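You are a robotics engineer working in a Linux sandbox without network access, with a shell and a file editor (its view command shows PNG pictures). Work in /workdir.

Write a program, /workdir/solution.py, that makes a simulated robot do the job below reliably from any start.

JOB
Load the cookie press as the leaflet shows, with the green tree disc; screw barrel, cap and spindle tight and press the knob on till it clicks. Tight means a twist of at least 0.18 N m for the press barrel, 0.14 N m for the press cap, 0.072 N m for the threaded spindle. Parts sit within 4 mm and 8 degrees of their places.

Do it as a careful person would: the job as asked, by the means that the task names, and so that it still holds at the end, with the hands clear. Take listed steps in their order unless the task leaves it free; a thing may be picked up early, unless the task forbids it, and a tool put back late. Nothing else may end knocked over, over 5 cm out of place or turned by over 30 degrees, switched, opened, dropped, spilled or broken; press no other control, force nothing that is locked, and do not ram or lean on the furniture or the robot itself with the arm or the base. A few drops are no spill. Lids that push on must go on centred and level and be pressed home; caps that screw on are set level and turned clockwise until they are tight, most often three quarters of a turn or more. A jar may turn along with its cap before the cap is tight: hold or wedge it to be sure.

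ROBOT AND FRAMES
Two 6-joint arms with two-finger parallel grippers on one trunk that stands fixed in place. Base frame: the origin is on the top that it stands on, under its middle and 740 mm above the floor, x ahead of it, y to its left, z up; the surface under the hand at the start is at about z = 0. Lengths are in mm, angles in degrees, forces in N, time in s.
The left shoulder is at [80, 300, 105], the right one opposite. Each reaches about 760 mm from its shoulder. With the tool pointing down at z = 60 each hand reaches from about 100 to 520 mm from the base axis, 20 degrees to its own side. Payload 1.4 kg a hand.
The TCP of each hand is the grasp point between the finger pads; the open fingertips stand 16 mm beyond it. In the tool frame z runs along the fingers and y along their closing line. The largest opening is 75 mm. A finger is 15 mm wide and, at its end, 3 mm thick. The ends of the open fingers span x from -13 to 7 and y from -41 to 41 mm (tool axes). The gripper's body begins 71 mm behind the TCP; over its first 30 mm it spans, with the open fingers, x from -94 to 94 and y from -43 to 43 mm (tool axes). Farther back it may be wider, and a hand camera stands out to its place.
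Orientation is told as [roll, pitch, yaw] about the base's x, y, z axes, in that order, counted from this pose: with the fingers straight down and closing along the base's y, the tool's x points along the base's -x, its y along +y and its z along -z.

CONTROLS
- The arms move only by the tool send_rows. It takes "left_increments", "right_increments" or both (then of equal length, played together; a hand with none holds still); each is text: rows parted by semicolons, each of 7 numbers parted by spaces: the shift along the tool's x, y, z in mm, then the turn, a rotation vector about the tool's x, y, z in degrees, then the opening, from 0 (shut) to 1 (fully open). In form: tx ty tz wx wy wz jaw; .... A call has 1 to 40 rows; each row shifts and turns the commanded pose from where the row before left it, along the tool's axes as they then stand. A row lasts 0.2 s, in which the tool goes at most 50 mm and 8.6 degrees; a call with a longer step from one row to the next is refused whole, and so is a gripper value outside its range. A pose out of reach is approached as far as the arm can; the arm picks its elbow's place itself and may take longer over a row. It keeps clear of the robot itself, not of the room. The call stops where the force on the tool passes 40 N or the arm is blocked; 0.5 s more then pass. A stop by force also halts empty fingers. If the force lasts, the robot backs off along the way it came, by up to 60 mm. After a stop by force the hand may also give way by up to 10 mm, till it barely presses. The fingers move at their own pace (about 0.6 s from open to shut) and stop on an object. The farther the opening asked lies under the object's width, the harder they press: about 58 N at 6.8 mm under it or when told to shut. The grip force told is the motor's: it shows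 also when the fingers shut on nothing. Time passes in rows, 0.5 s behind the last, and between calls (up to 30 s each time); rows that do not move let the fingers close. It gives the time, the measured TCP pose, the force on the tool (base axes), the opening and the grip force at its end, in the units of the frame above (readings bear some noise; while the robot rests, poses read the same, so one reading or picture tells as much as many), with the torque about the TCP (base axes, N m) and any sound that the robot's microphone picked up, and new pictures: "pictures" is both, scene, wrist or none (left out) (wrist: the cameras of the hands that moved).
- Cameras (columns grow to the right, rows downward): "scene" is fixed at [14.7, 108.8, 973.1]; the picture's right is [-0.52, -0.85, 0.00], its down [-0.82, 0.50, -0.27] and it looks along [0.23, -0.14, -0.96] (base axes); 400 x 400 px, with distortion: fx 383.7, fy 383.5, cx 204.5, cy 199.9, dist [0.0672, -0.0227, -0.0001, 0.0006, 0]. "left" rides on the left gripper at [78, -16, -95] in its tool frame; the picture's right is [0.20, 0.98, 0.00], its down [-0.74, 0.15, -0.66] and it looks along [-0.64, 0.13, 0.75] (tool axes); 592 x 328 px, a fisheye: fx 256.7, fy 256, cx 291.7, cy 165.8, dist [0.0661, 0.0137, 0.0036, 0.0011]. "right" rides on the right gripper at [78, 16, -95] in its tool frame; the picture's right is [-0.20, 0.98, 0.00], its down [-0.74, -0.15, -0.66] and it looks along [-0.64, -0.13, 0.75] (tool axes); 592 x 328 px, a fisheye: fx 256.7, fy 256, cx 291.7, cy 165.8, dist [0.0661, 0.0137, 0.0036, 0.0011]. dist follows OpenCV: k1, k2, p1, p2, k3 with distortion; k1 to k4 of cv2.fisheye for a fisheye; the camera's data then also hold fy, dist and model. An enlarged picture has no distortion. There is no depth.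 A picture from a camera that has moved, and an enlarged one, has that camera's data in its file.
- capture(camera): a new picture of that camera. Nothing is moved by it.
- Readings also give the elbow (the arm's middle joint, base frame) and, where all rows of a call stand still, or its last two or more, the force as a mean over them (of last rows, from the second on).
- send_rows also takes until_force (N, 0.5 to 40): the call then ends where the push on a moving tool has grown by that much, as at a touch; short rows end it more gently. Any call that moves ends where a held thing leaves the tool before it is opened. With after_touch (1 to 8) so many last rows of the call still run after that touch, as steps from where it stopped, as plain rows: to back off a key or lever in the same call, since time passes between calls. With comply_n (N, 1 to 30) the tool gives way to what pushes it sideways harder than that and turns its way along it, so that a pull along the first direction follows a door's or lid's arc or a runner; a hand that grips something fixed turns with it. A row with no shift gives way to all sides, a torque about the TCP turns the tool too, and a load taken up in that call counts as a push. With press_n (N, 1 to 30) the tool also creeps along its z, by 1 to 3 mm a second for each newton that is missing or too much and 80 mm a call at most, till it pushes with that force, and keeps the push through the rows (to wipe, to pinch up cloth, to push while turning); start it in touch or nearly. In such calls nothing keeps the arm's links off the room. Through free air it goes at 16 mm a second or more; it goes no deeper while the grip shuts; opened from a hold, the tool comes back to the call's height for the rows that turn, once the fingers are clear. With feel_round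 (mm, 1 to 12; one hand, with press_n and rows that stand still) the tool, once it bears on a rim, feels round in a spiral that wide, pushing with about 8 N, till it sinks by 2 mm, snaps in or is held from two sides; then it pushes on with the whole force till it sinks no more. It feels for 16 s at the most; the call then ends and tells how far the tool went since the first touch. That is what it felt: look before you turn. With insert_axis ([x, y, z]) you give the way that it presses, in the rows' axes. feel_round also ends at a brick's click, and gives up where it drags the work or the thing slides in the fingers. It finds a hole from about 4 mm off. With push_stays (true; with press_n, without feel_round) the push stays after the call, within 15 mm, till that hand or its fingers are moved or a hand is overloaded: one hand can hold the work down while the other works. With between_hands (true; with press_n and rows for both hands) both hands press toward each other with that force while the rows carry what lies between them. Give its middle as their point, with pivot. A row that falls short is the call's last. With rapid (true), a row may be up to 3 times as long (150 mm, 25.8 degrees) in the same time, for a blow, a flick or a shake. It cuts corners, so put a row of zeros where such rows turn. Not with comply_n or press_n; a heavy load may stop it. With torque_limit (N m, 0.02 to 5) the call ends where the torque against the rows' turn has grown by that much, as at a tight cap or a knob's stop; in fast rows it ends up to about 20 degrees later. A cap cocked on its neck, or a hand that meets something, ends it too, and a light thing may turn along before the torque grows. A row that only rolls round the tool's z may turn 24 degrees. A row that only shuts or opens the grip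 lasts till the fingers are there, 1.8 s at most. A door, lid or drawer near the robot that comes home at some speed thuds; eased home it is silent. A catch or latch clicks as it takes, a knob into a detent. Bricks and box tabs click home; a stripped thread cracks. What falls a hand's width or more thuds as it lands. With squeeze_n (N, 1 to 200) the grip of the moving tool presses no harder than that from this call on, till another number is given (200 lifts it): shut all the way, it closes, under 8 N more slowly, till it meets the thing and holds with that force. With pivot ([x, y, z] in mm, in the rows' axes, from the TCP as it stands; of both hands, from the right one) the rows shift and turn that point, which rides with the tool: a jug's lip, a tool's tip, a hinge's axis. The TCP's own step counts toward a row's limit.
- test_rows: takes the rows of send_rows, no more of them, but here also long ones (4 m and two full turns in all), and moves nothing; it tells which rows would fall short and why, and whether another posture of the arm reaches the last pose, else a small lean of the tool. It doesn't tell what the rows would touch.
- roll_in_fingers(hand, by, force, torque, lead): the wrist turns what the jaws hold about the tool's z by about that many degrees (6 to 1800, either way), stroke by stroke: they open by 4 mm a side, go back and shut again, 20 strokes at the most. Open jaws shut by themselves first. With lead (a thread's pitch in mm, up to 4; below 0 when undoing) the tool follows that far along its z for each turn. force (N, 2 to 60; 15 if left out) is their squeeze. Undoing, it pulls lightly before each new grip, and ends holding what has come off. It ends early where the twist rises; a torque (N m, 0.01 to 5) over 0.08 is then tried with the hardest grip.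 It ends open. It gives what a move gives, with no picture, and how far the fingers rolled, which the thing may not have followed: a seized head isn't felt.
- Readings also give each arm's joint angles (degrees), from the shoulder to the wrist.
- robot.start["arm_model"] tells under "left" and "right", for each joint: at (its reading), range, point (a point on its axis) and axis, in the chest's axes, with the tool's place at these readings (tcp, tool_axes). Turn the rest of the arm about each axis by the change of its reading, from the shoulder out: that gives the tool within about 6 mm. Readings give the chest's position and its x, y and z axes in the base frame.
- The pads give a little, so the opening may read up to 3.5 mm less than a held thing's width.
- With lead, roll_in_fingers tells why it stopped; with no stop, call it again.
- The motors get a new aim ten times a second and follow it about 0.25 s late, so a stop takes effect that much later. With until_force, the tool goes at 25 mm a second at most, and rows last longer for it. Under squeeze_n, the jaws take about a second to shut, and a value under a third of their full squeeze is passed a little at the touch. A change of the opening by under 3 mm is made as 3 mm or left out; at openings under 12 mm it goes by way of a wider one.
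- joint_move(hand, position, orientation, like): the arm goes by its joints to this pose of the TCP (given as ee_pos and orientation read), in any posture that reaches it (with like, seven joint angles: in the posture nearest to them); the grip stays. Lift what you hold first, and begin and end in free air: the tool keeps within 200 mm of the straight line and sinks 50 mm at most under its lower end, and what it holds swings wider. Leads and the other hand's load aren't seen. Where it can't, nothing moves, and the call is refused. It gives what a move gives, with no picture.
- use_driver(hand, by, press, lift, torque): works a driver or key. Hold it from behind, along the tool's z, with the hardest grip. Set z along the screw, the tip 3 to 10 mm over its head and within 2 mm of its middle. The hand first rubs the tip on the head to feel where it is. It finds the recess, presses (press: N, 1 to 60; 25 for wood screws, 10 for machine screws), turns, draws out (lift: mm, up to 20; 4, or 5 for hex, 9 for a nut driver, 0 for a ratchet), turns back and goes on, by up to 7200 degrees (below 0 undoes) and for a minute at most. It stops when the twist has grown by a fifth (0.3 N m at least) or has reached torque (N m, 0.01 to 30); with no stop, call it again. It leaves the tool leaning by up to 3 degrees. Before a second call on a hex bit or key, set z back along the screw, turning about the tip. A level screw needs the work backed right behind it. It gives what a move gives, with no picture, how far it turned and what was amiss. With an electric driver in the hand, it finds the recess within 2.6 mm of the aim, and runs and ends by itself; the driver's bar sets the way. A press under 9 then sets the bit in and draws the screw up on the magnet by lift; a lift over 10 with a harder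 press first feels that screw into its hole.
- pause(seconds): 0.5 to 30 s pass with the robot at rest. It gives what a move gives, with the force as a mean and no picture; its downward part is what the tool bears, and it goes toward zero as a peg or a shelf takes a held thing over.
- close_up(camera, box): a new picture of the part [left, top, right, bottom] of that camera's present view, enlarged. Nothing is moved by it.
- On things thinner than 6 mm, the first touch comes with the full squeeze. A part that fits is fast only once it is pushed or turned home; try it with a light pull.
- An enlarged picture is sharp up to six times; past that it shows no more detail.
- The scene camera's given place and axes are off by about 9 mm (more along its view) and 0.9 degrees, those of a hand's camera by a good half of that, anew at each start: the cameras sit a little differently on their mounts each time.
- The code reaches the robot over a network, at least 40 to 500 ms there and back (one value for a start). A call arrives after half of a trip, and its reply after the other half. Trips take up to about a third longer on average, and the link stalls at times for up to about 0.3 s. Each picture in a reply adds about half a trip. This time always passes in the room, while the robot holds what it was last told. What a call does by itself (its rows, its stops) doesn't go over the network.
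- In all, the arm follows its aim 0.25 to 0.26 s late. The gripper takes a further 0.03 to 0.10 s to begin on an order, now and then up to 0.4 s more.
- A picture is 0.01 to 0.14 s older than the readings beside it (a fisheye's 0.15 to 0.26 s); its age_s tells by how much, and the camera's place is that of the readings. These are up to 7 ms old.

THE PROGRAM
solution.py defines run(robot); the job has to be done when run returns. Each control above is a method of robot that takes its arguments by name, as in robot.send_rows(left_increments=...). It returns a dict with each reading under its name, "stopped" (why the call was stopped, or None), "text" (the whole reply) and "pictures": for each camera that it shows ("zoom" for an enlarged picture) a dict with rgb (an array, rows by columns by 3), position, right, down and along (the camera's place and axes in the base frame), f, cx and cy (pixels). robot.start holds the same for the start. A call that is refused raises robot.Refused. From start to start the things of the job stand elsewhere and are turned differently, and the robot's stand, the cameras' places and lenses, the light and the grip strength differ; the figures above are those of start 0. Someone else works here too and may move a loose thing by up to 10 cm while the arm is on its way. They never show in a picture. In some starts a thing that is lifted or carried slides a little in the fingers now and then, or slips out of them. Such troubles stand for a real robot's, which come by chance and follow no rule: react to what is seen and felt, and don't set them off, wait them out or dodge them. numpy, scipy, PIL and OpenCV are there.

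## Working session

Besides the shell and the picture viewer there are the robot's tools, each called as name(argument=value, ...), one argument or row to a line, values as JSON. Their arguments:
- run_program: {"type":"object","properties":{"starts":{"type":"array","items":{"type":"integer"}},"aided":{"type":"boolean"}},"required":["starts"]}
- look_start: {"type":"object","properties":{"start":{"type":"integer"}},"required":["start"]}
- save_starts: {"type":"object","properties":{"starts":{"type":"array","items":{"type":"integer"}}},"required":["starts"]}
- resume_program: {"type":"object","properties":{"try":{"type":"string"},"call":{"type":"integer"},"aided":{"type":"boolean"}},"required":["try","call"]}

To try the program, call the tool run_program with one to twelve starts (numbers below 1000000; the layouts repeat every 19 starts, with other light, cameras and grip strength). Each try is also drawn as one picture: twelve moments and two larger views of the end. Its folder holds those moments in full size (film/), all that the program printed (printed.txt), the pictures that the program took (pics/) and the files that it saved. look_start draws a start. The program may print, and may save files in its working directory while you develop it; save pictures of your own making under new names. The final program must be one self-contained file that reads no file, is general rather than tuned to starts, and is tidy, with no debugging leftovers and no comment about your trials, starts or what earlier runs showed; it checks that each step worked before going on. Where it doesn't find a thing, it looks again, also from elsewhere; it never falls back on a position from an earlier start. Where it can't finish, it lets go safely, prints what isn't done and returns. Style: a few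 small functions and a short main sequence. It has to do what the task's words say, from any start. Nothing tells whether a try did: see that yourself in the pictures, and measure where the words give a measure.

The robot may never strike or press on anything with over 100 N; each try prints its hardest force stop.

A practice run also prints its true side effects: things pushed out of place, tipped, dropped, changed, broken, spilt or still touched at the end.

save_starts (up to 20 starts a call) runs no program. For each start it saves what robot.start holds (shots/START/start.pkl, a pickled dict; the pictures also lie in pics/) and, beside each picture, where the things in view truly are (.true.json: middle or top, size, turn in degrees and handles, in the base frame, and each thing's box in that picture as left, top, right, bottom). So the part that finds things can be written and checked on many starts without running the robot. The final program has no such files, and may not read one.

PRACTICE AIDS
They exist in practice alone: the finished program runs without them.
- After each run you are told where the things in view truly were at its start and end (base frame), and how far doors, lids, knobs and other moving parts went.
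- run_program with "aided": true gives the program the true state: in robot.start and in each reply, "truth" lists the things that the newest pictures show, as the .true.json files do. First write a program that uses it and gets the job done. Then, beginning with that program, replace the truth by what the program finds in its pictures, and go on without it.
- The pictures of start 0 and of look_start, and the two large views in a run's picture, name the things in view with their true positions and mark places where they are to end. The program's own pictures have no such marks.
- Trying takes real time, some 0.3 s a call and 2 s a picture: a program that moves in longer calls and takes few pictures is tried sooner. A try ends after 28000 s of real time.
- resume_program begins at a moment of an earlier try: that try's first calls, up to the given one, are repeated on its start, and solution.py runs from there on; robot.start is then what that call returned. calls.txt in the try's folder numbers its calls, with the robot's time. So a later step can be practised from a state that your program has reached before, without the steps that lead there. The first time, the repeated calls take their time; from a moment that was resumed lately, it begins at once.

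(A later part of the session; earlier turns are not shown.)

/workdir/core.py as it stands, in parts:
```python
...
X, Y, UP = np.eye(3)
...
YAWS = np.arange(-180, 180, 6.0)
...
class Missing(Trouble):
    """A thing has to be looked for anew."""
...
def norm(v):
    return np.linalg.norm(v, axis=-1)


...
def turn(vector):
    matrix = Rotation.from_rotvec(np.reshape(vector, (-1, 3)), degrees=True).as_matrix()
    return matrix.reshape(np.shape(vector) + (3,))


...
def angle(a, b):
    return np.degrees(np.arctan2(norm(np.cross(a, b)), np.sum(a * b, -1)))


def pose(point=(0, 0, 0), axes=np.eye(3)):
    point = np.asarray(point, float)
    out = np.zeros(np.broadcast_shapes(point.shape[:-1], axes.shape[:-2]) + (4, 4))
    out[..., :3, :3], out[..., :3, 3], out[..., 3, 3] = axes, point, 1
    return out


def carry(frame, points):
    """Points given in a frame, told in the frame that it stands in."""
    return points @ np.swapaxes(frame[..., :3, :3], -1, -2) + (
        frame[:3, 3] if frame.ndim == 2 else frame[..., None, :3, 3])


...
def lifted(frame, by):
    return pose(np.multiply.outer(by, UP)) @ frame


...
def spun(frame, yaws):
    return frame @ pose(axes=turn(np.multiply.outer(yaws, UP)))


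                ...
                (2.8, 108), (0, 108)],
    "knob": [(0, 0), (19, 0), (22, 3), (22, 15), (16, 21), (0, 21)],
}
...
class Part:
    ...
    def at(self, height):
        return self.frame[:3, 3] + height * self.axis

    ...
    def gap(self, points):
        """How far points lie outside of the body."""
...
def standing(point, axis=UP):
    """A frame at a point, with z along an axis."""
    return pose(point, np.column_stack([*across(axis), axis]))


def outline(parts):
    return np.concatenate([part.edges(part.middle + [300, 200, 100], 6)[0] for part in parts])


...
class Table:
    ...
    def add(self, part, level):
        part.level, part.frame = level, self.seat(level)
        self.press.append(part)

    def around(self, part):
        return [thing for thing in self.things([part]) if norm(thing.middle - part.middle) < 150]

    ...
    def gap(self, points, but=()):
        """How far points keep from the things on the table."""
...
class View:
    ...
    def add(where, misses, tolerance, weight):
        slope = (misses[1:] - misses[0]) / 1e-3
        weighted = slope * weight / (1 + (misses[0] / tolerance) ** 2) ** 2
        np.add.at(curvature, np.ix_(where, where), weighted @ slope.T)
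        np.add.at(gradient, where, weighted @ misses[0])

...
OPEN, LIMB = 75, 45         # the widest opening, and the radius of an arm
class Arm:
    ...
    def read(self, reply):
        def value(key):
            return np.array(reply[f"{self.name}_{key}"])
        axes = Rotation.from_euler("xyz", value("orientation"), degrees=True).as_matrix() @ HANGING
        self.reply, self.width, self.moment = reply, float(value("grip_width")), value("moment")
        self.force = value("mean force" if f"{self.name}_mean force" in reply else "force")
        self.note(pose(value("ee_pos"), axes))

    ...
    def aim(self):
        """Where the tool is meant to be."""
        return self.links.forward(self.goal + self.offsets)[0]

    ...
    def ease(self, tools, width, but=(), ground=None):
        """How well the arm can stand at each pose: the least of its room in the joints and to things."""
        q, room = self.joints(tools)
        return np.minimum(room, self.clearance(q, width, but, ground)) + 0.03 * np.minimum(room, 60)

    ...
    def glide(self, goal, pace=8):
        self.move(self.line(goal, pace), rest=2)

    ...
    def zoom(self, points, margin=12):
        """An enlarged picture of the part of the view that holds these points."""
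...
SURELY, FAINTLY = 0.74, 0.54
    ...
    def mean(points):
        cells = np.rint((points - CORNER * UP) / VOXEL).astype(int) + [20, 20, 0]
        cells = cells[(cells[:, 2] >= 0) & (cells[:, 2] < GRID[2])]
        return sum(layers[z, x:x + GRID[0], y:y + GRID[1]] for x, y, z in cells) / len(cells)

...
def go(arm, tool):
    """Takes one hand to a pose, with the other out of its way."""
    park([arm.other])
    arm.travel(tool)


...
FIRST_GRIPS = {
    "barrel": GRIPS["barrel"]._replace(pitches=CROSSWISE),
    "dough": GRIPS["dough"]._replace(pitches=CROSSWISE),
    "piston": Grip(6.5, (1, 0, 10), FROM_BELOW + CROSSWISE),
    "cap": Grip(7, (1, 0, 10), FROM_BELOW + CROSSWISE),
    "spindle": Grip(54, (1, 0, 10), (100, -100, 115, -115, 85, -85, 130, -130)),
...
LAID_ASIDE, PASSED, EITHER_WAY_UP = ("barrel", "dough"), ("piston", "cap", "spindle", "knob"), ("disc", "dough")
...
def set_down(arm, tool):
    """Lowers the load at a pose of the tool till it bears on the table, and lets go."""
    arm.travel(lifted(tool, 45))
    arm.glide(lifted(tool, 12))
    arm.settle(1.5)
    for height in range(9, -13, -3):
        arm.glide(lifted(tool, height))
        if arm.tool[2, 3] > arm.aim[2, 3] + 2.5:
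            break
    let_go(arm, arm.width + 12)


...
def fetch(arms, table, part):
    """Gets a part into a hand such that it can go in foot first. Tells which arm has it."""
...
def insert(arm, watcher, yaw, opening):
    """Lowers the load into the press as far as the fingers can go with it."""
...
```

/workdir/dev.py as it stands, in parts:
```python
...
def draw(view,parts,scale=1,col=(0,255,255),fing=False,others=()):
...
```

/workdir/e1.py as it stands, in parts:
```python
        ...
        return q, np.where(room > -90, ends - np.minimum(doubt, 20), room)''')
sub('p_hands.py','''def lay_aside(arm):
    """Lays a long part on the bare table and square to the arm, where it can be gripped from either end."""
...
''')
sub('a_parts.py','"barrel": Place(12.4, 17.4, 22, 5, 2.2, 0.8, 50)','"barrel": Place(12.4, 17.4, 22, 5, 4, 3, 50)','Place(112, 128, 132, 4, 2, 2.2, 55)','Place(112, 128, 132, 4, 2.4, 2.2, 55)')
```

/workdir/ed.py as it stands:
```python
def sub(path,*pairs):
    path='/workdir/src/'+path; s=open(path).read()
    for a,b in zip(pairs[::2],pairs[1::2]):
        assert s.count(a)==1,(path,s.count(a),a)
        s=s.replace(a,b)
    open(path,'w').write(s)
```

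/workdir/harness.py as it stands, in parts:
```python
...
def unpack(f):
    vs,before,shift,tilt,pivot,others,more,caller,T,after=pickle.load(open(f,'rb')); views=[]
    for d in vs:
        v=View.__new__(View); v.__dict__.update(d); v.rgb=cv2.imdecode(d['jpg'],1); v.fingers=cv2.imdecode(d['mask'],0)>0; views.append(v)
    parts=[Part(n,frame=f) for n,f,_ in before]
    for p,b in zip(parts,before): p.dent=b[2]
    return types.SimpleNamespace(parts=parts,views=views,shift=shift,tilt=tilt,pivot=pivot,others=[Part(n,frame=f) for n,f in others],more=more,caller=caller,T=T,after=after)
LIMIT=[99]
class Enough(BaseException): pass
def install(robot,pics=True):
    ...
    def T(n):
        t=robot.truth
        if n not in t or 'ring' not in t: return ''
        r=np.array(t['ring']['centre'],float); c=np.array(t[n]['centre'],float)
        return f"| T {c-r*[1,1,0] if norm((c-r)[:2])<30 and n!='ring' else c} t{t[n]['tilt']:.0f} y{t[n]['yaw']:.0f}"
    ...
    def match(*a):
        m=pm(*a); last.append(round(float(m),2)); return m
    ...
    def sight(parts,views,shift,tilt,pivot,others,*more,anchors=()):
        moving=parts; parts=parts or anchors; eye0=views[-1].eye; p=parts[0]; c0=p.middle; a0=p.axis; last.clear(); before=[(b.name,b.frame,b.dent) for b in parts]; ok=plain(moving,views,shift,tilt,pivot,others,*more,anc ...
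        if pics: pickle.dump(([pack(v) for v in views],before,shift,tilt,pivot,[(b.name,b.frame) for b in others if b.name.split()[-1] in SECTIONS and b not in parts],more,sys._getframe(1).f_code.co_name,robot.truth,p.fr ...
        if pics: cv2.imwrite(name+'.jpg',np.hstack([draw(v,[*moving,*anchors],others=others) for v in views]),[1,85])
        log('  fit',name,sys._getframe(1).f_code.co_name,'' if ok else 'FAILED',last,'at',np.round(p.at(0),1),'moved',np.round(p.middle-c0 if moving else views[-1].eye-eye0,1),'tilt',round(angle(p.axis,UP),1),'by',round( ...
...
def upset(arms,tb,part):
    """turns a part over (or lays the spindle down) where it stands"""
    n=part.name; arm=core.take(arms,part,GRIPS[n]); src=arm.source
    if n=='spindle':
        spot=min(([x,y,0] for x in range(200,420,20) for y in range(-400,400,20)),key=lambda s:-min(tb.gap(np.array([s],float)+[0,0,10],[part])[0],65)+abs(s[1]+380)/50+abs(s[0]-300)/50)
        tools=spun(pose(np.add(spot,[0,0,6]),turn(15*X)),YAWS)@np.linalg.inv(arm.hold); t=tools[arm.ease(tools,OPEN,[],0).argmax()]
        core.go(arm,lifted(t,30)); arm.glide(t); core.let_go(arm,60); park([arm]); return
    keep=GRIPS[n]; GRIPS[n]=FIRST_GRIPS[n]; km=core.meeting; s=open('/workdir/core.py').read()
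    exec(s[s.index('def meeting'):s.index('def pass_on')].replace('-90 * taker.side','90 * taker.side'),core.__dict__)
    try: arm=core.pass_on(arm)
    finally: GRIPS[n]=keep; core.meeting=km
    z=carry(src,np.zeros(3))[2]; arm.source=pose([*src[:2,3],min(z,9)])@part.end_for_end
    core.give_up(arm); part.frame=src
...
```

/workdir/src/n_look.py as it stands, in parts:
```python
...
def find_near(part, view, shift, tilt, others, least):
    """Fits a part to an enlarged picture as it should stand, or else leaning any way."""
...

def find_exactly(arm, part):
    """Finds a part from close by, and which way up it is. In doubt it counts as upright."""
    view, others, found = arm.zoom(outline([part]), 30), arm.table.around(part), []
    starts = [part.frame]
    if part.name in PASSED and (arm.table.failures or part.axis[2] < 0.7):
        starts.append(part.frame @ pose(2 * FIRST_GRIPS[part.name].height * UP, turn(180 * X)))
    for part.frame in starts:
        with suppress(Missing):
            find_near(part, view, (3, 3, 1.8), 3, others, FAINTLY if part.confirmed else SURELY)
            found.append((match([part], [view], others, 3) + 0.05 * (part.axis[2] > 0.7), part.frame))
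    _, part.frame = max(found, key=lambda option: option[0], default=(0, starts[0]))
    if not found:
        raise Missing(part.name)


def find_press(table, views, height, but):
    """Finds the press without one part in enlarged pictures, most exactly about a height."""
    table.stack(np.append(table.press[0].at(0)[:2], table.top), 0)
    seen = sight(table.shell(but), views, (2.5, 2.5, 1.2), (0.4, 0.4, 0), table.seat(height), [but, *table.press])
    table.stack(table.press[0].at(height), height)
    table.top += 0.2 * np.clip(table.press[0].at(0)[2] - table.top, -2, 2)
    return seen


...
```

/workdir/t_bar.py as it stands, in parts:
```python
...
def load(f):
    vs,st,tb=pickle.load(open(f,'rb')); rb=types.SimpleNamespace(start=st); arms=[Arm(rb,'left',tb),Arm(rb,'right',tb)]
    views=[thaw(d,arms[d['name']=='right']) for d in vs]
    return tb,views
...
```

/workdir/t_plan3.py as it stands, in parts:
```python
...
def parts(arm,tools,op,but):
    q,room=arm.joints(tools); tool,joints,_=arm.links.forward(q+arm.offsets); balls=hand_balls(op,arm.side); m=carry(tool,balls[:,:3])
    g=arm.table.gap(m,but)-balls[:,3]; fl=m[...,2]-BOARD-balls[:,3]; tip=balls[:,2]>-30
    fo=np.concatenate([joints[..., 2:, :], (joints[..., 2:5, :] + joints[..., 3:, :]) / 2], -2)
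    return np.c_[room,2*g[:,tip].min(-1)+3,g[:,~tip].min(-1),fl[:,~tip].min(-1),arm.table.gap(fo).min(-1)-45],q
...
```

View /workdir/tmp/m.png

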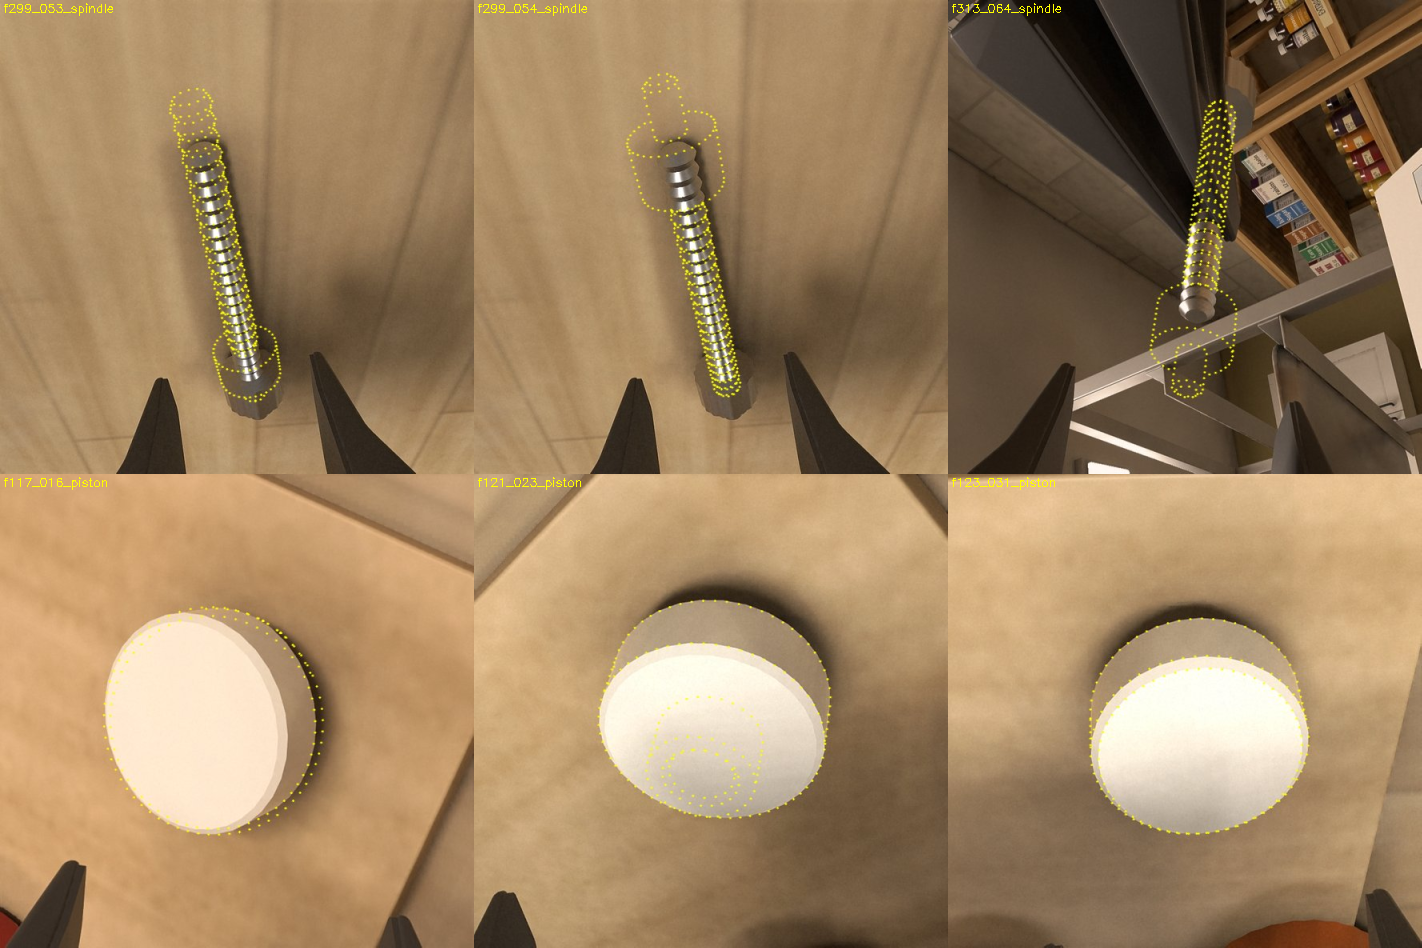

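```bash
cd /workdir && cat src/e_fit.py && cat t_both.py && grep -l 'lay_aside' runs/05*/log.txt runs/04*/log.txt | head -20
```

```text
# ---------------------------------------------------------------- fitting parts to pictures

BINS = 81       # offsets at which an edge is looked for
# The match of each part where an enlarged picture shows it plainly, and the shares of that which tell
# that it is there at all, and where it is when it is known to be there.
PLAIN = {"ring": 0.35, "disc": 0.48, "barrel": 0.38, "dough": 0.49, "piston": 0.5, "cap": 0.58, "spindle": 0.38,
         "knob": 0.5}
SURELY, FAINTLY = 0.74, 0.54


def evidence(part, view, others, reach):
    """For each edge point that the view shows: how the picture changes across it, within reach mm.

    Returns the edge strengths by offset, the points, and the directions of the offsets.
    """
    points, directions = part.edges(view.eye, 2.0)
    seen = view.clear(view.project(points))
    for body in dict.fromkeys([part, *others]):
        if seen.any():
            seen[seen] = ~body.hides(points[seen], view.eye)
    points, directions = points[seen], directions[seen]
    dent = part.frame[:3, :3] @ part.dent
    points = points - np.outer((points - part.at(0)) @ dent, unit(dent))
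    pixels, normals = view.project(points), unit(np.cross(directions, view.eye - points))
    if not len(points):
        return np.zeros((0, BINS)), points, normals
    square = unit(view.project(points + directions) - pixels) @ [[0, 1], [-1, 0]]
    scale = np.sum((view.project(points + normals) - pixels) * square, -1)
    spots = pixels[:, None] + (square * scale[:, None])[:, None] * np.linspace(-reach, reach, BINS)[:, None]
    blur = max(np.median(np.abs(scale)) * reach / 16, 0.6 * view.grain)
    gx, gy = (cv2.remap(slope, spots.astype(np.float32), None, cv2.INTER_LINEAR) for slope in view.slopes(blur))
    crossing = norm(gx * square[:, None, :1] + gy * square[:, None, 1:])
    running = norm(gy * square[:, None, :1] - gx * square[:, None, 1:])
    strength = np.maximum(crossing - 1.5 * running, 0) * view.clear(spots)
    return np.sqrt(strength / (strength + 0.15)), points, normals


def gather(parts, views, others, anchors, reach):
    """The evidence on parts in views. With anchors, the last view moves with the parts and is judged by these."""
    others, still = [*parts, *others], views[:-1] if anchors else views
    found = [evidence(part, view, others, reach) for part in parts for view in still]
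    for anchor in anchors:
        strength, points, normals = evidence(anchor, views[-1], others, reach)
        found.append((strength, points, -normals))
    return map(np.concatenate, zip(*found))


def match(parts, views, others, reach, anchors=()):
    """How well the parts' edges meet those in the views, against what lies within reach mm of them."""
    strength, _, _ = gather(parts, views, others, anchors, reach)
    middle = strength[:, BINS // 2 - 6:BINS // 2 + 7]
    return np.sum(middle.max(1) - np.median(strength, 1)) / (len(strength) + 25 * len(views))


def fit(parts, views, shift, tilt, pivot, others=(), anchors=(), rounds=(1, 0.5, 0.25, 0.12)):
    """Moves parts, as one body, to where their edges best meet those in the views.

    They may lie off by about shift along and tilt about the pivot's axes.
    """
    spread, random = np.r_[shift * np.ones(3), tilt * np.ones(3)] + 1e-3, np.random.default_rng(0)
    size = max(norm(part.middle - pivot[:3, 3]) + max(part.height / 2, part.radius) for part in parts or anchors)
    gone = np.zeros(6)
    for share in rounds:
        scatter = spread * share
        reach = max(2.5 * scatter[:3].max() + np.radians(scatter[3:].max()) * size, 1.5)
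        strength, points, normals = gather(parts, views, others, anchors, reach)
        if len(strength) < 20:
            return
        table = np.pad(strength - np.percentile(strength, 30, axis=1, keepdims=True), ((0, 0), (1, 1)))
        levers = np.radians(np.cross(points - pivot[:3, 3], normals))
        slopes = np.c_[normals @ pivot[:3, :3], levers @ pivot[:3, :3]] * (BINS - 1) / 2 / reach
        step, cover = np.zeros(6), np.diag(scatter ** 2)
        for _ in range(8):
            steps = random.multivariate_normal(step, cover, 400, method="eigh")
            bins = np.clip(steps @ slopes.T + (BINS + 2) / 2, 0, BINS + 1).astype(int)
            merit = table[np.arange(len(table)), bins].mean(1)
            best = steps[np.argsort(merit - 0.002 * np.sum(((gone + steps) / spread) ** 2, -1))[-30:]]
            step, cover = best.mean(0), np.cov(best.T) + 0.05 * cover
        gone += step
        motion = pivot @ pose(step[:3], turn(step[3:])) @ np.linalg.inv(pivot)
        pivot = motion @ pivot
        for body in parts + views[-1:] * bool(anchors):
            body.frame = motion @ body.frame


def sight(parts, views, shift, tilt, pivot, others, least=FAINTLY, anchors=()):
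    """Fits parts to enlarged pictures, first close by and then farther off. False if these don't show them."""
    bodies = parts + views[-1:] * bool(anchors)
    start = [body.frame for body in bodies]
    best, carried = (least * PLAIN[(parts or anchors)[0].name], start), np.linalg.inv(start[0]) @ pivot
    for scale in (1, 3):
        if scale > 1:
            fit(parts, views, scale * np.array(shift), scale * np.array(tilt), pivot, others, anchors, (1, 0.6, 0.35))
        fit(parts, views, shift, tilt, bodies[0].frame @ carried, others, anchors)
        gone = np.linalg.solve(pivot, bodies[0].frame @ carried)[:3, 3]
        merit = match(parts, views, others, 3, anchors) - 0.01 * norm(gone / shift) - 0.005 * (scale - 1)
        best = max(best, (merit, [body.frame for body in bodies]), key=lambda option: option[0])
        for body, frame in zip(bodies, start):
            body.frame = frame
    for body, frame in zip(bodies, best[1]):
        body.frame = frame
    return best[1] is not start


from harness import *
import multiprocessing as mp
def one(f):
    d=unpack(f)
    if d.caller!='find_near' or not np.array_equal(d.shift,(3,3,1.8)): return
    part=d.parts[0]; view=d.views[0]; out=[]; t=time.process_time()
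    for fr in (part.frame,part.frame@pose(2*FIRST_GRIPS[part.name].height*UP,turn(180*X))):
        part.frame=fr
        try: find_near(part,view,(3,3,1.8),3,d.others,FAINTLY); out.append((match([part],[view],d.others,3),angle(part.axis,UP)))
        except Missing: out.append((0,0))
    return f,part.name,out,d.T.get(part.name,{}).get('tilt'),time.process_time()-t
fs=[]
for r in sys.argv[1:]:
    for run in sorted(glob.glob(f'runs/{r}')):
        seen=set()
        for f in sorted(glob.glob(run+'/f*.pkl')):
            k=os.path.basename(f)[:4]
            if f.split('_')[-1][:-4] in PASSED and k not in seen: seen.add(k); fs.append(f)
res=[r for r in mp.Pool(2).imap(one,fs) if r]
for n in PASSED:
    print(n,'cpu',np.round(np.mean([r[4] for r in res if r[1]==n]),1))
    print('  ',' '.join(f'{r[2][0][0]:.2f}/{r[2][1][0]:.2f}'+(f'[{r[0][5:-4]} t{r[2][0][1]:.0f} T{r[3]}]' if r[2][0][0]-r[2][1][0]<0.06 else '') for r in res if r[1]==n))
runs/051_start87/log.txt
runs/051_start88/log.txt
runs/057_start2/log.txt
runs/057_start5/log.txt
runs/044_start66/log.txt
runs/044_start76/log.txt
runs/045_start66/log.txt
runs/045_start76/log.txt
runs/045_start81/log.txt
runs/045_start83/log.txt
```

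```bash
cd /workdir && python - <<'E'
from ed import sub
s=open('src/n_look.py').read()
a=s.index('def find_exactly'); b=s.index('def find_press')
s=s[:a]+'''def tell_way_up(part, view, others):
    """Fits a part that may have fallen to an enlarged picture either way up. In doubt its top is the higher end."""
    axis, height = UP if abs(part.axis[2]) > 0.5 else part.axis, FIRST_GRIPS[part.name].height
    guesses = [standing(part.at(height) + (slide - way * height) * axis, way * axis)
               for way in (1, -1) for slide in (0, 8, -8, 16, -16)]
    options = []
    for part.frame in [part.frame, *guesses]:
        sight([part], [view], (3, 3, 1.8), 3, part.centre, others)
        options.append((match([part], [view], others, 3) + 0.04 * (part.axis[2] > 0), part.frame))
    _, part.frame = max(options, key=lambda option: option[0])


def find_exactly(arm, part):
    view, others = arm.zoom(outline([part]), 30), arm.table.around(part)
    if part.name in PASSED and (arm.table.failures or part.axis[2] < 0.7):
        tell_way_up(part, view, others)
    find_near(part, view, (3, 3, 1.8), 3, others, FAINTLY if part.confirmed else SURELY)


'''+s[b:]
open('src/n_look.py','w').write(s)
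E
sh build.sh; cat > t_both.py <<'E'
from harness import *
import multiprocessing as mp
def one(f):
    d=unpack(f)
    if d.caller!='find_near' or not np.array_equal(d.shift,(3,3,1.8)): return
    part=d.parts[0]; view=d.views[0]; out=[]; t=time.process_time(); pm=core.match
    def m(p,v,o,r,*a):
        x=pm(p,v,o,r,*a)
        if sys._getframe(1).f_code.co_name=='tell_way_up': out.append((x,part.axis[2]>0))
        return x
    core.match=m; core.tell_way_up(part,view,d.others); core.match=pm
    if '057' in f: cv2.imwrite('tmp/w_'+f.replace('/','_')[9:-4]+'.jpg',draw(view,[part],others=d.others))
    up=max([x for x,u in out if u],default=0); dn=max([x for x,u in out if not u],default=0)
    return f,part.name,up,dn,angle(part.axis,UP),d.T.get(part.name,{}).get('tilt'),time.process_time()-t
fs=[]
for r in sys.argv[1:]:
    for run in sorted(glob.glob(f'runs/{r}')):
        seen=set()
        for f in sorted(glob.glob(run+'/f*.pkl')):
            k=os.path.basename(f)[:4]
            if f.split('_')[-1][:-4] in PASSED and k not in seen: seen.add(k); fs.append(f)
res=[r for r in mp.Pool(2).imap(one,fs) if r]
for n in PASSED:
    print(n,'cpu',np.round(np.mean([r[-1] for r in res if r[1]==n]),1))
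    print('  ',' '.join(f'{r[2]:.2f}/{r[3]:.2f}'+(f'[{r[0][5:-4]} t{r[4]:.0f} T{r[5]}]' if r[2]-r[3]<0.03 or (r[5] or 0)>10 or r[4]>8 else '') for r in res if r[1]==n))
E
rm -f tmp/w_*; time OMP_NUM_THREADS=1 timeout 560 python t_both.py '057*'; ls runs | tail -42 | tr '\n' ' '
```

```text
piston cpu 5.8
   0.54/0.49 0.32/0.54[057_start2/f105_005_piston t179 T180] 0.29/0.46[057_start2/f107_013_piston t179 T180] 0.55/0.49 0.55/0.50 0.34/0.56[057_start5/f117_007_piston t179 T180] 0.42/0.61[057_start5/f121_017_piston t179 T180] 0.36/0.59[057_start5/f123_024_piston t179 T180]
cap cpu 6.8
   0.60/0.39 0.46/0.56[057_start2/f209_028_cap t179 T179] 0.37/0.52[057_start2/f211_036_cap t178 T179] 0.60/0.42 0.50/0.62[057_start5/f201_036_cap t179 T180] 0.40/0.59[057_start5/f203_044_cap t179 T180]
spindle cpu 6.2
   0.37/0.27 0.42/0.32 0.40/0.41[057_start5/f296_051_spindle t83 T86] 0.48/0.41[057_start5/f299_053_spindle t83 T86] 0.39/0.40[057_start5/f301_055_spindle t85 T86]
knob cpu 4.1
   0.55/0.45 0.50/0.57[057_start2/f358_053_knob t179 T180] 0.45/0.53[057_start2/f361_055_knob t175 T180] 0.55/0.48 0.53/0.59[057_start5/f410_069_knob t179 T180] 0.47/0.59[057_start5/f412_071_knob t179 T180]
043_start71 044_start66 044_start68 044_start69 044_start70 044_start71 044_start75 044_start76 044_start79 045_start66 045_start75 045_start76 045_start80 045_start81 045_start82 045_start83 045_start84 046_start66 047_start66 048_start66 049_start66 050_start66 051_start87 051_start88 051_start89 051_start94 052_start113 052_start77 052_start78 052_start85 052_start86 052_start90 052_start91 052_start92 052_start93 052_start98 053_start86 054_start86 055_start86 056_start86 057_start2 057_start5 
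real	1m17.756s
user	2m24.277s
sys	0m0.456s
```

```bash
cd /workdir && python mont.py tmp/m.png 3 0.8 tmp/w_*spindle*.jpg tmp/w_start5_f410*; time OMP_NUM_THREADS=1 timeout 560 python t_both.py '051*' '045*'
```

```text
piston cpu 3.6
   0.53/0.50[051_start87/f339_109_piston t1 T0] 0.54/0.52[051_start87/f392_111_piston t0 T0] 0.58/0.52 0.56/0.54[051_start89/f342_102_piston t21 T20] 0.52/0.41 0.55/0.51 0.50/0.36[045_start80/f292_136_piston t23 T22] 0.59/0.54 0.57/0.51 0.57/0.48 0.52/0.49
cap cpu 4.5
   0.62/0.42 0.59/0.46[051_start88/f404_158_cap t10 T10] 0.57/0.43 0.59/0.40 0.40/0.51[051_start89/f447_148_cap t179 T180] 0.41/0.48[051_start89/f491_155_cap t179 T180] 0.60/0.42[045_start66/f284_118_cap t12 T11] 0.60/0.39 0.60/0.41[045_start80/f335_166_cap t11 T11] 0.64/0.44 0.61/0.39 0.61/0.40[045_start82/f346_119_cap t11 T11] 0.15/0.16[045_start83/f406_168_cap t0 T0] 0.62/0.41 0.57/0.37
spindle cpu 4.4
   0.36/0.29 0.36/0.26 0.39/0.30 0.31/0.34[051_start88/f603_194_spindle t88 T92] 0.30/0.23[051_start88/f623_196_spindle t87 T86] 0.27/0.26[051_start88/f702_236_spindle t3 T86] 0.27/0.25[051_start88/f748_243_spindle t2 T86] 0.39/0.28 0.38/0.30 0.38/0.28 0.41/0.34 0.41/0.31 0.42/0.29 0.37/0.29
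knob cpu 2.7
   0.56/0.49 0.61/0.53 0.58/0.47 0.56/0.40[045_start76/f585_195_knob t20 T21] 0.56/0.49[045_start76/f590_196_knob t20 T21] 0.54/0.44 0.57/0.50 0.56/0.47 0.54/0.46 0.54/0.41[045_start84/f605_212_knob t16 T15]
real	1m49.054s
user	3m24.369s
sys	0m0.417s
```

View /workdir/tmp/m.png

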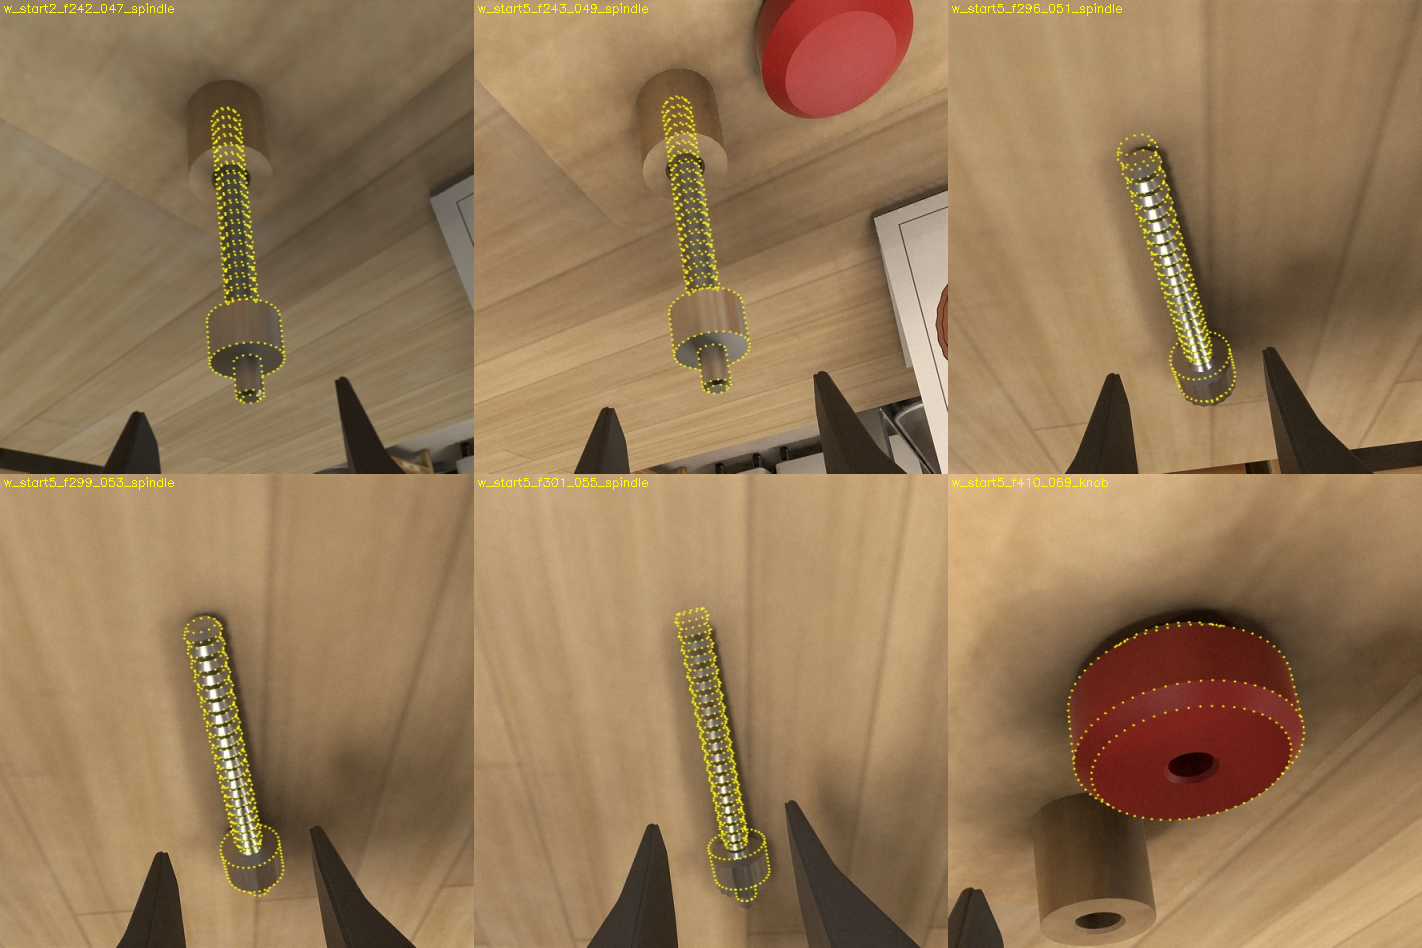

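```bash
cd /workdir && python - <<'E'
from ed import sub
sub('a_parts.py','''"knob": [(0, 0), (19, 0), (22, 3), (22, 15), (16, 21), (0, 21)],''','''"knob": [(5.3, 0), (19, 0), (22, 3), (22, 15), (16, 21), (0, 21), (0, 13), (4.2, 13), (4.2, 1.1)],''')
sub('n_look.py','0.04 * (part.axis[2] > 0)','0.05 * (part.axis[2] > 0)')
sub('p_hands.py','''    for height in range(9, -13, -3):
        arm.glide(lifted(tool, height))
        if arm.tool[2, 3] > arm.aim[2, 3] + 2.5:
            break
    let_go''','''    for height in range(9, -13, -3):
        arm.glide(lifted(tool, height))
        if arm.tool[2, 3] > arm.aim[2, 3] + 2.5 or arm.force[2] > 11:
            break
    arm.glide(lifted(arm.aim, 2))
    let_go''')
sub('../harness.py','''+abs(s[1]+380)/50+abs(s[0]-300)/50)''','''+norm(np.array(s[:2])-(part.middle+tb.press[0].middle)[:2]/2)/20)''',
'''-min(tb.gap(np.array([s],float)+[0,0,10],[part])[0],65)''','''-min(tb.gap(np.array([s],float)+[0,0,10],[part])[0],69)''',
'''turn(15*X)),YAWS)@np.linalg.inv(arm.hold); t=tools[arm.ease(tools,OPEN,[],0).argmax()]''','''turn(15*X)),YAWS)@np.linalg.inv(arm.hold); ends=carry(spun(pose(np.add(spot,[0,0,10])),YAWS),np.array([[0,-k,0.] for k in (40,80,120)])); t=tools[(np.minimum(arm.ease(tools,OPEN,[],0),8)*5+tb.gap(ends,[part]).min(-1)).argmax()]''',
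'''core.go(arm,lifted(t,30)); arm.glide(t); core.let_go''','''core.go(arm,lifted(t,30)); arm.glide(lifted(t,6)); core.let_go''')
E
sh build.sh; grep -n 'def spun' -A6 core.py; grep -n 'def carry' -A4 core.py; sed -i "s/f.split('_')\[-1\]\[:-4\] in PASSED/f.split('_')[-1][:-4] in os.environ.get('P','piston cap spindle knob').split()/" t_both.py; P=knob OMP_NUM_THREADS=1 python t_both.py '057*' '045*' 2>&1 | tail -2; python mont.py tmp/m.png 3 0.8 tmp/w_*knob*.jpg; OMP_NUM_THREADS=1 timeout 500 python dry3.py 5 1; grep '\*\*' tmp/fake1_start5/log.txt;  grep -h -A14 'lay_aside' runs/045_start81/log.txt runs/045_start83/log.txt runs/051_start87/log.txt | grep '^ #' | cut -c1-150 | head -30
```

```text
85:def spun(frame, yaws):
86-    return frame @ pose(axes=turn(np.multiply.outer(yaws, UP)))
87-
88-
89-def across(axis):
90-    """Two directions square to an axis and to each other."""
91-    u = unit(np.cross(Y if abs(axis[1]) < 0.9 else UP, axis))
65:def carry(frame, points):
66-    """Points given in a frame, told in the frame that it stands in."""
67-    return points @ np.swapaxes(frame[..., :3, :3], -1, -2) + (
68-        frame[:3, 3] if frame.ndim == 2 else frame[..., None, :3, 3])
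69-
knob cpu 2.8
   0.55/0.41 0.50/0.59[057_start2/f358_053_knob t179 T180] 0.45/0.56[057_start2/f361_055_knob t179 T180] 0.55/0.45 0.53/0.62[057_start5/f410_069_knob t179 T180] 0.47/0.59[057_start5/f412_071_knob t179 T180] 0.58/0.42 0.56/0.38[045_start76/f585_195_knob t20 T21] 0.56/0.44[045_start76/f590_196_knob t20 T21] 0.54/0.41 0.57/0.48 0.56/0.43 0.54/0.43 0.54/0.39[045_start84/f605_212_knob t16 T15]
The press is loaded, tight and has its knob on.
** UPSET piston
** GOT piston
** UPSET cap
** GOT cap
** UPSET spindle
** GOT spindle
** UPSET knob
** GOT knob
 #91 292.8 l n13  [327.8, 380.4, 69.1] [0.7, -6.0, 13.3] F [-0.48, -0.54, 1.46] [-0.06, 0.01, 0.06] w 46.6 59.6  
 #92 294.9 l n7  [329.3, 381.1, 38.2] [0.7, -6.0, 13.1] F [-0.47, -0.5, 1.96] [-0.05, 0.05, 0.04] w 46.6 60.0  
 #93 300.7 l n26  [327.7, 379.9, 37.3] [0.4, -5.8, 13.3] F [4.3, 0.9, 0.7] [0.05, -0.01, -0.01] w 46.6 60.1  
 #94 302.0 l n3  [326.1, 380.2, 33.8] [0.4, -5.8, 13.4] F [1.36, 0.31, 1.76] [0.01, 0.06, 0.01] w 46.6 59.3  
 #95 303.2 l n3  [325.1, 379.9, 30.5] [0.4, -5.7, 13.5] F [0.24, -0.4, 1.82] [-0.03, 0.06, -0.01] w 46.6 60.2  
 #96 304.5 l n3  [326.3, 380.5, 27.9] [0.4, -5.9, 13.5] F [0.0, -0.84, 1.98] [0.01, 0.04, 0.01] w 46.6 60.0  
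 #97 315.7 l n15  [382.8, 219.6, 70.6] [1.3, -7.9, 79.2] F [0.54, -0.17, 0.89] [-0.09, 0.0, -0.02] w 46.0 53.7  
 #98 317.9 l n7  [383.9, 220.8, 38.2] [1.3, -7.9, 79.5] F [-0.46, 0.15, 1.9] [-0.08, 0.1, -0.01] w 46.0 54.1  
 #99 319.2 l n3  [383.2, 221.2, 34.5] [1.3, -7.9, 79.5] F [-0.06, -0.41, 1.81] [-0.1, 0.1, -0.06] w 46.0 53.7  
 #100 320.6 l n3  [382.3, 221.3, 32.6] [1.5, -7.9, 79.5] F [0.84, -0.34, 4.82] [-0.09, 0.04, -0.02] w 46.0 54.3  
 #101 321.9 l n3  [381.9, 221.7, 30.9] [1.5, -7.9, 79.5] F [1.84, 0.26, 9.84] [-0.08, 0.09, 0.03] w 46.0 54.1  
 #102 323.3 l n3  [381.8, 221.9, 29.5] [1.5, -7.8, 79.6] F [0.37, 0.03, 11.68] [0.09, 0.04, 0.08] w 46.0 54.6  
 #142 485.5 r n28  [312.1, 4.0, 65.0] [-2.7, 5.7, 134.8] F [1.88, 2.85, 0.84] [0.07, 0.12, -0.04] w 46.4 56.0  
 #143 491.6 r n26  [312.4, 3.0, 68.8] [-3.1, 5.5, 134.8] F [-1.3, -3.9, -3.7] [0.08, 0.02, -0.01] w 46.4 55.8  
 #144 493.9 r n7  [311.2, 3.6, 35.4] [-3.1, 5.5, 134.9] F [0.0, -0.28, 1.64] [-0.02, 0.07, 0.04] w 46.4 55.7  
 #145 500.1 r n26  [311.5, 1.0, 34.0] [-2.9, 5.9, 134.7] F [3.1, 3.8, -1.6] [0.01, -0.02, -0.01] w 46.4 56.4  
 #146 506.2 r n26  [312.5, 2.0, 34.8] [-3.1, 6.0, 134.8] F [1.7, 3.9, -1.0] [-0.01, -0.01, -0.03] w 46.4 55.6  
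 #147 507.9 r n3  [312.7, 2.5, 30.7] [-3.3, 6.0, 134.8] F [0.77, 1.71, 0.68] [0.01, 0.0, -0.01] w 46.4 56.1  
```

View /workdir/tmp/m.png

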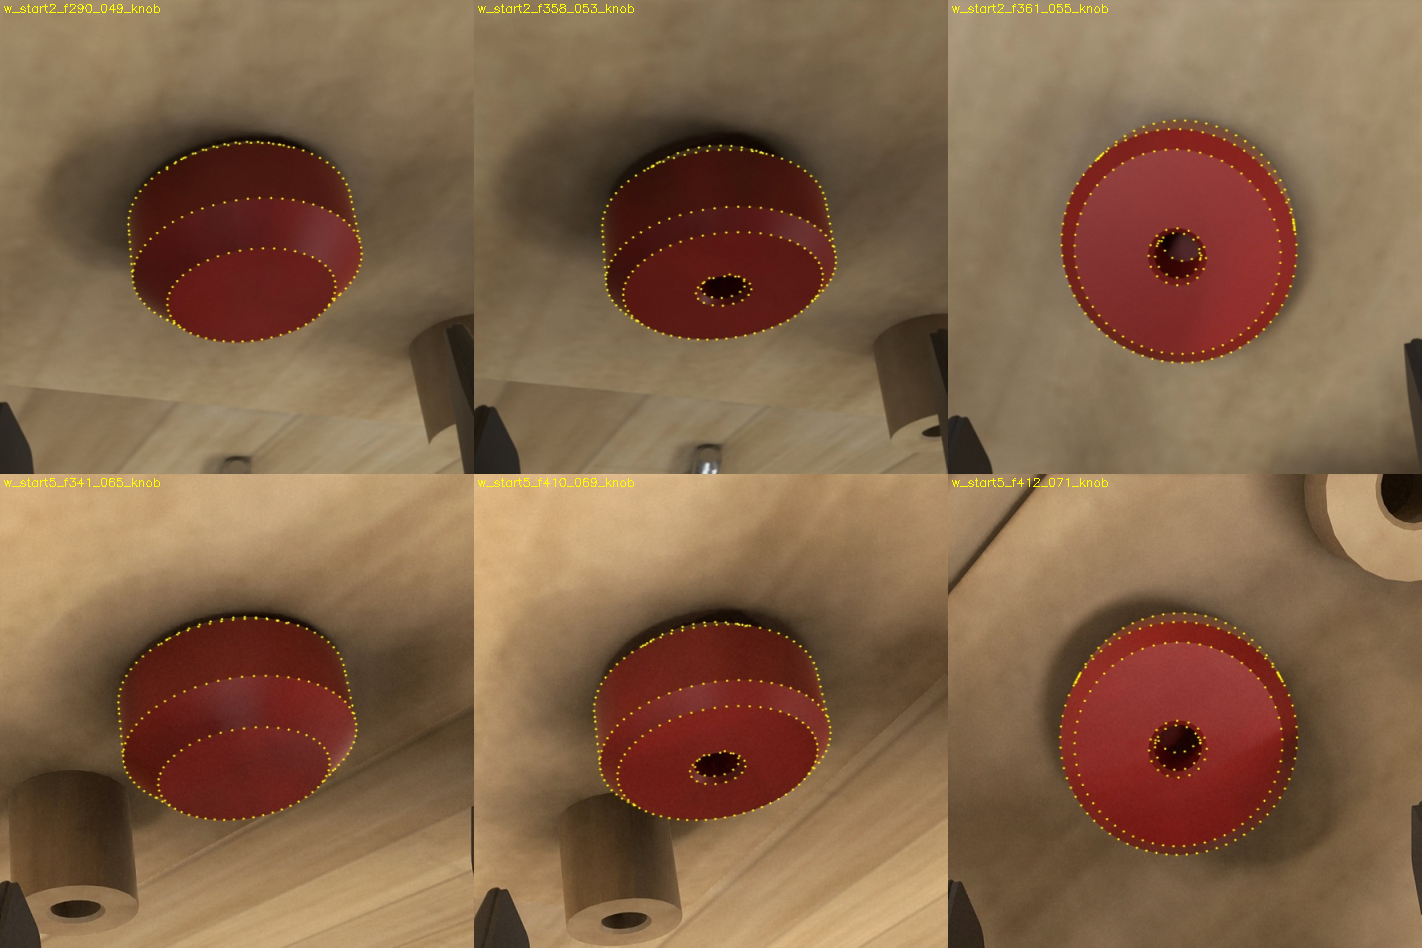

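```bash
cd /workdir && cat >> harness.py <<'E'

def dev_falls(robot,choices):
    """whole job; the first fetch of some parts turns them over instead and reports them missing"""
    robot=Spy(robot); install(robot); fetch=core.fetch
    ring=[t for t in robot.start['truth'] if 'ring' in t['name']][0] if False else None
    names=list(choices[int(sum(robot.start['left_joint angles'])*10+0.5)%len(choices)]); log('** PLAN',names)
    def f(arms,tb,part):
        if part.name in names:
            names.remove(part.name)
            try: upset(arms,tb,part)
            except Trouble as t: log('** UPSET FAILED',t); raise
            log('** UPSET',part.name); raise Missing(part.name)
        return fetch(arms,tb,part)
    core.fetch=f
    try: core.run(robot)
    except Enough: pass
    except Exception: log(traceback.format_exc()); print(traceback.format_exc()[-900:])
    log('END',robot.n,robot.clock,f'cpu {time.process_time():.0f}')
E
python - <<'E'
import pickle,glob
for n in range(19):
    try:
        s=pickle.load(open(f'/workdir/shots/{n}/start.pkl','rb')); print(n,int(sum(s['left_joint angles'])*10+0.5)%3,end='; ')
    except Exception as e: print(n,e)
E
cat > solution.py <<'E'
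import sys; sys.path.insert(0,'/workdir')
from harness import *
LIMIT[0]=9
def run(robot): dev_falls(robot,[('piston','spindle'),('cap','spindle'),('spindle','knob')])
E
```

```text
0 0; 1 2; 2 1; 3 2; 4 1; 5 0; 6 1; 7 0; 8 1; 9 0; 10 1; 11 0; 12 1; 13 1; 14 1; 15 0; 16 1; 17 1; 18 2; 
```

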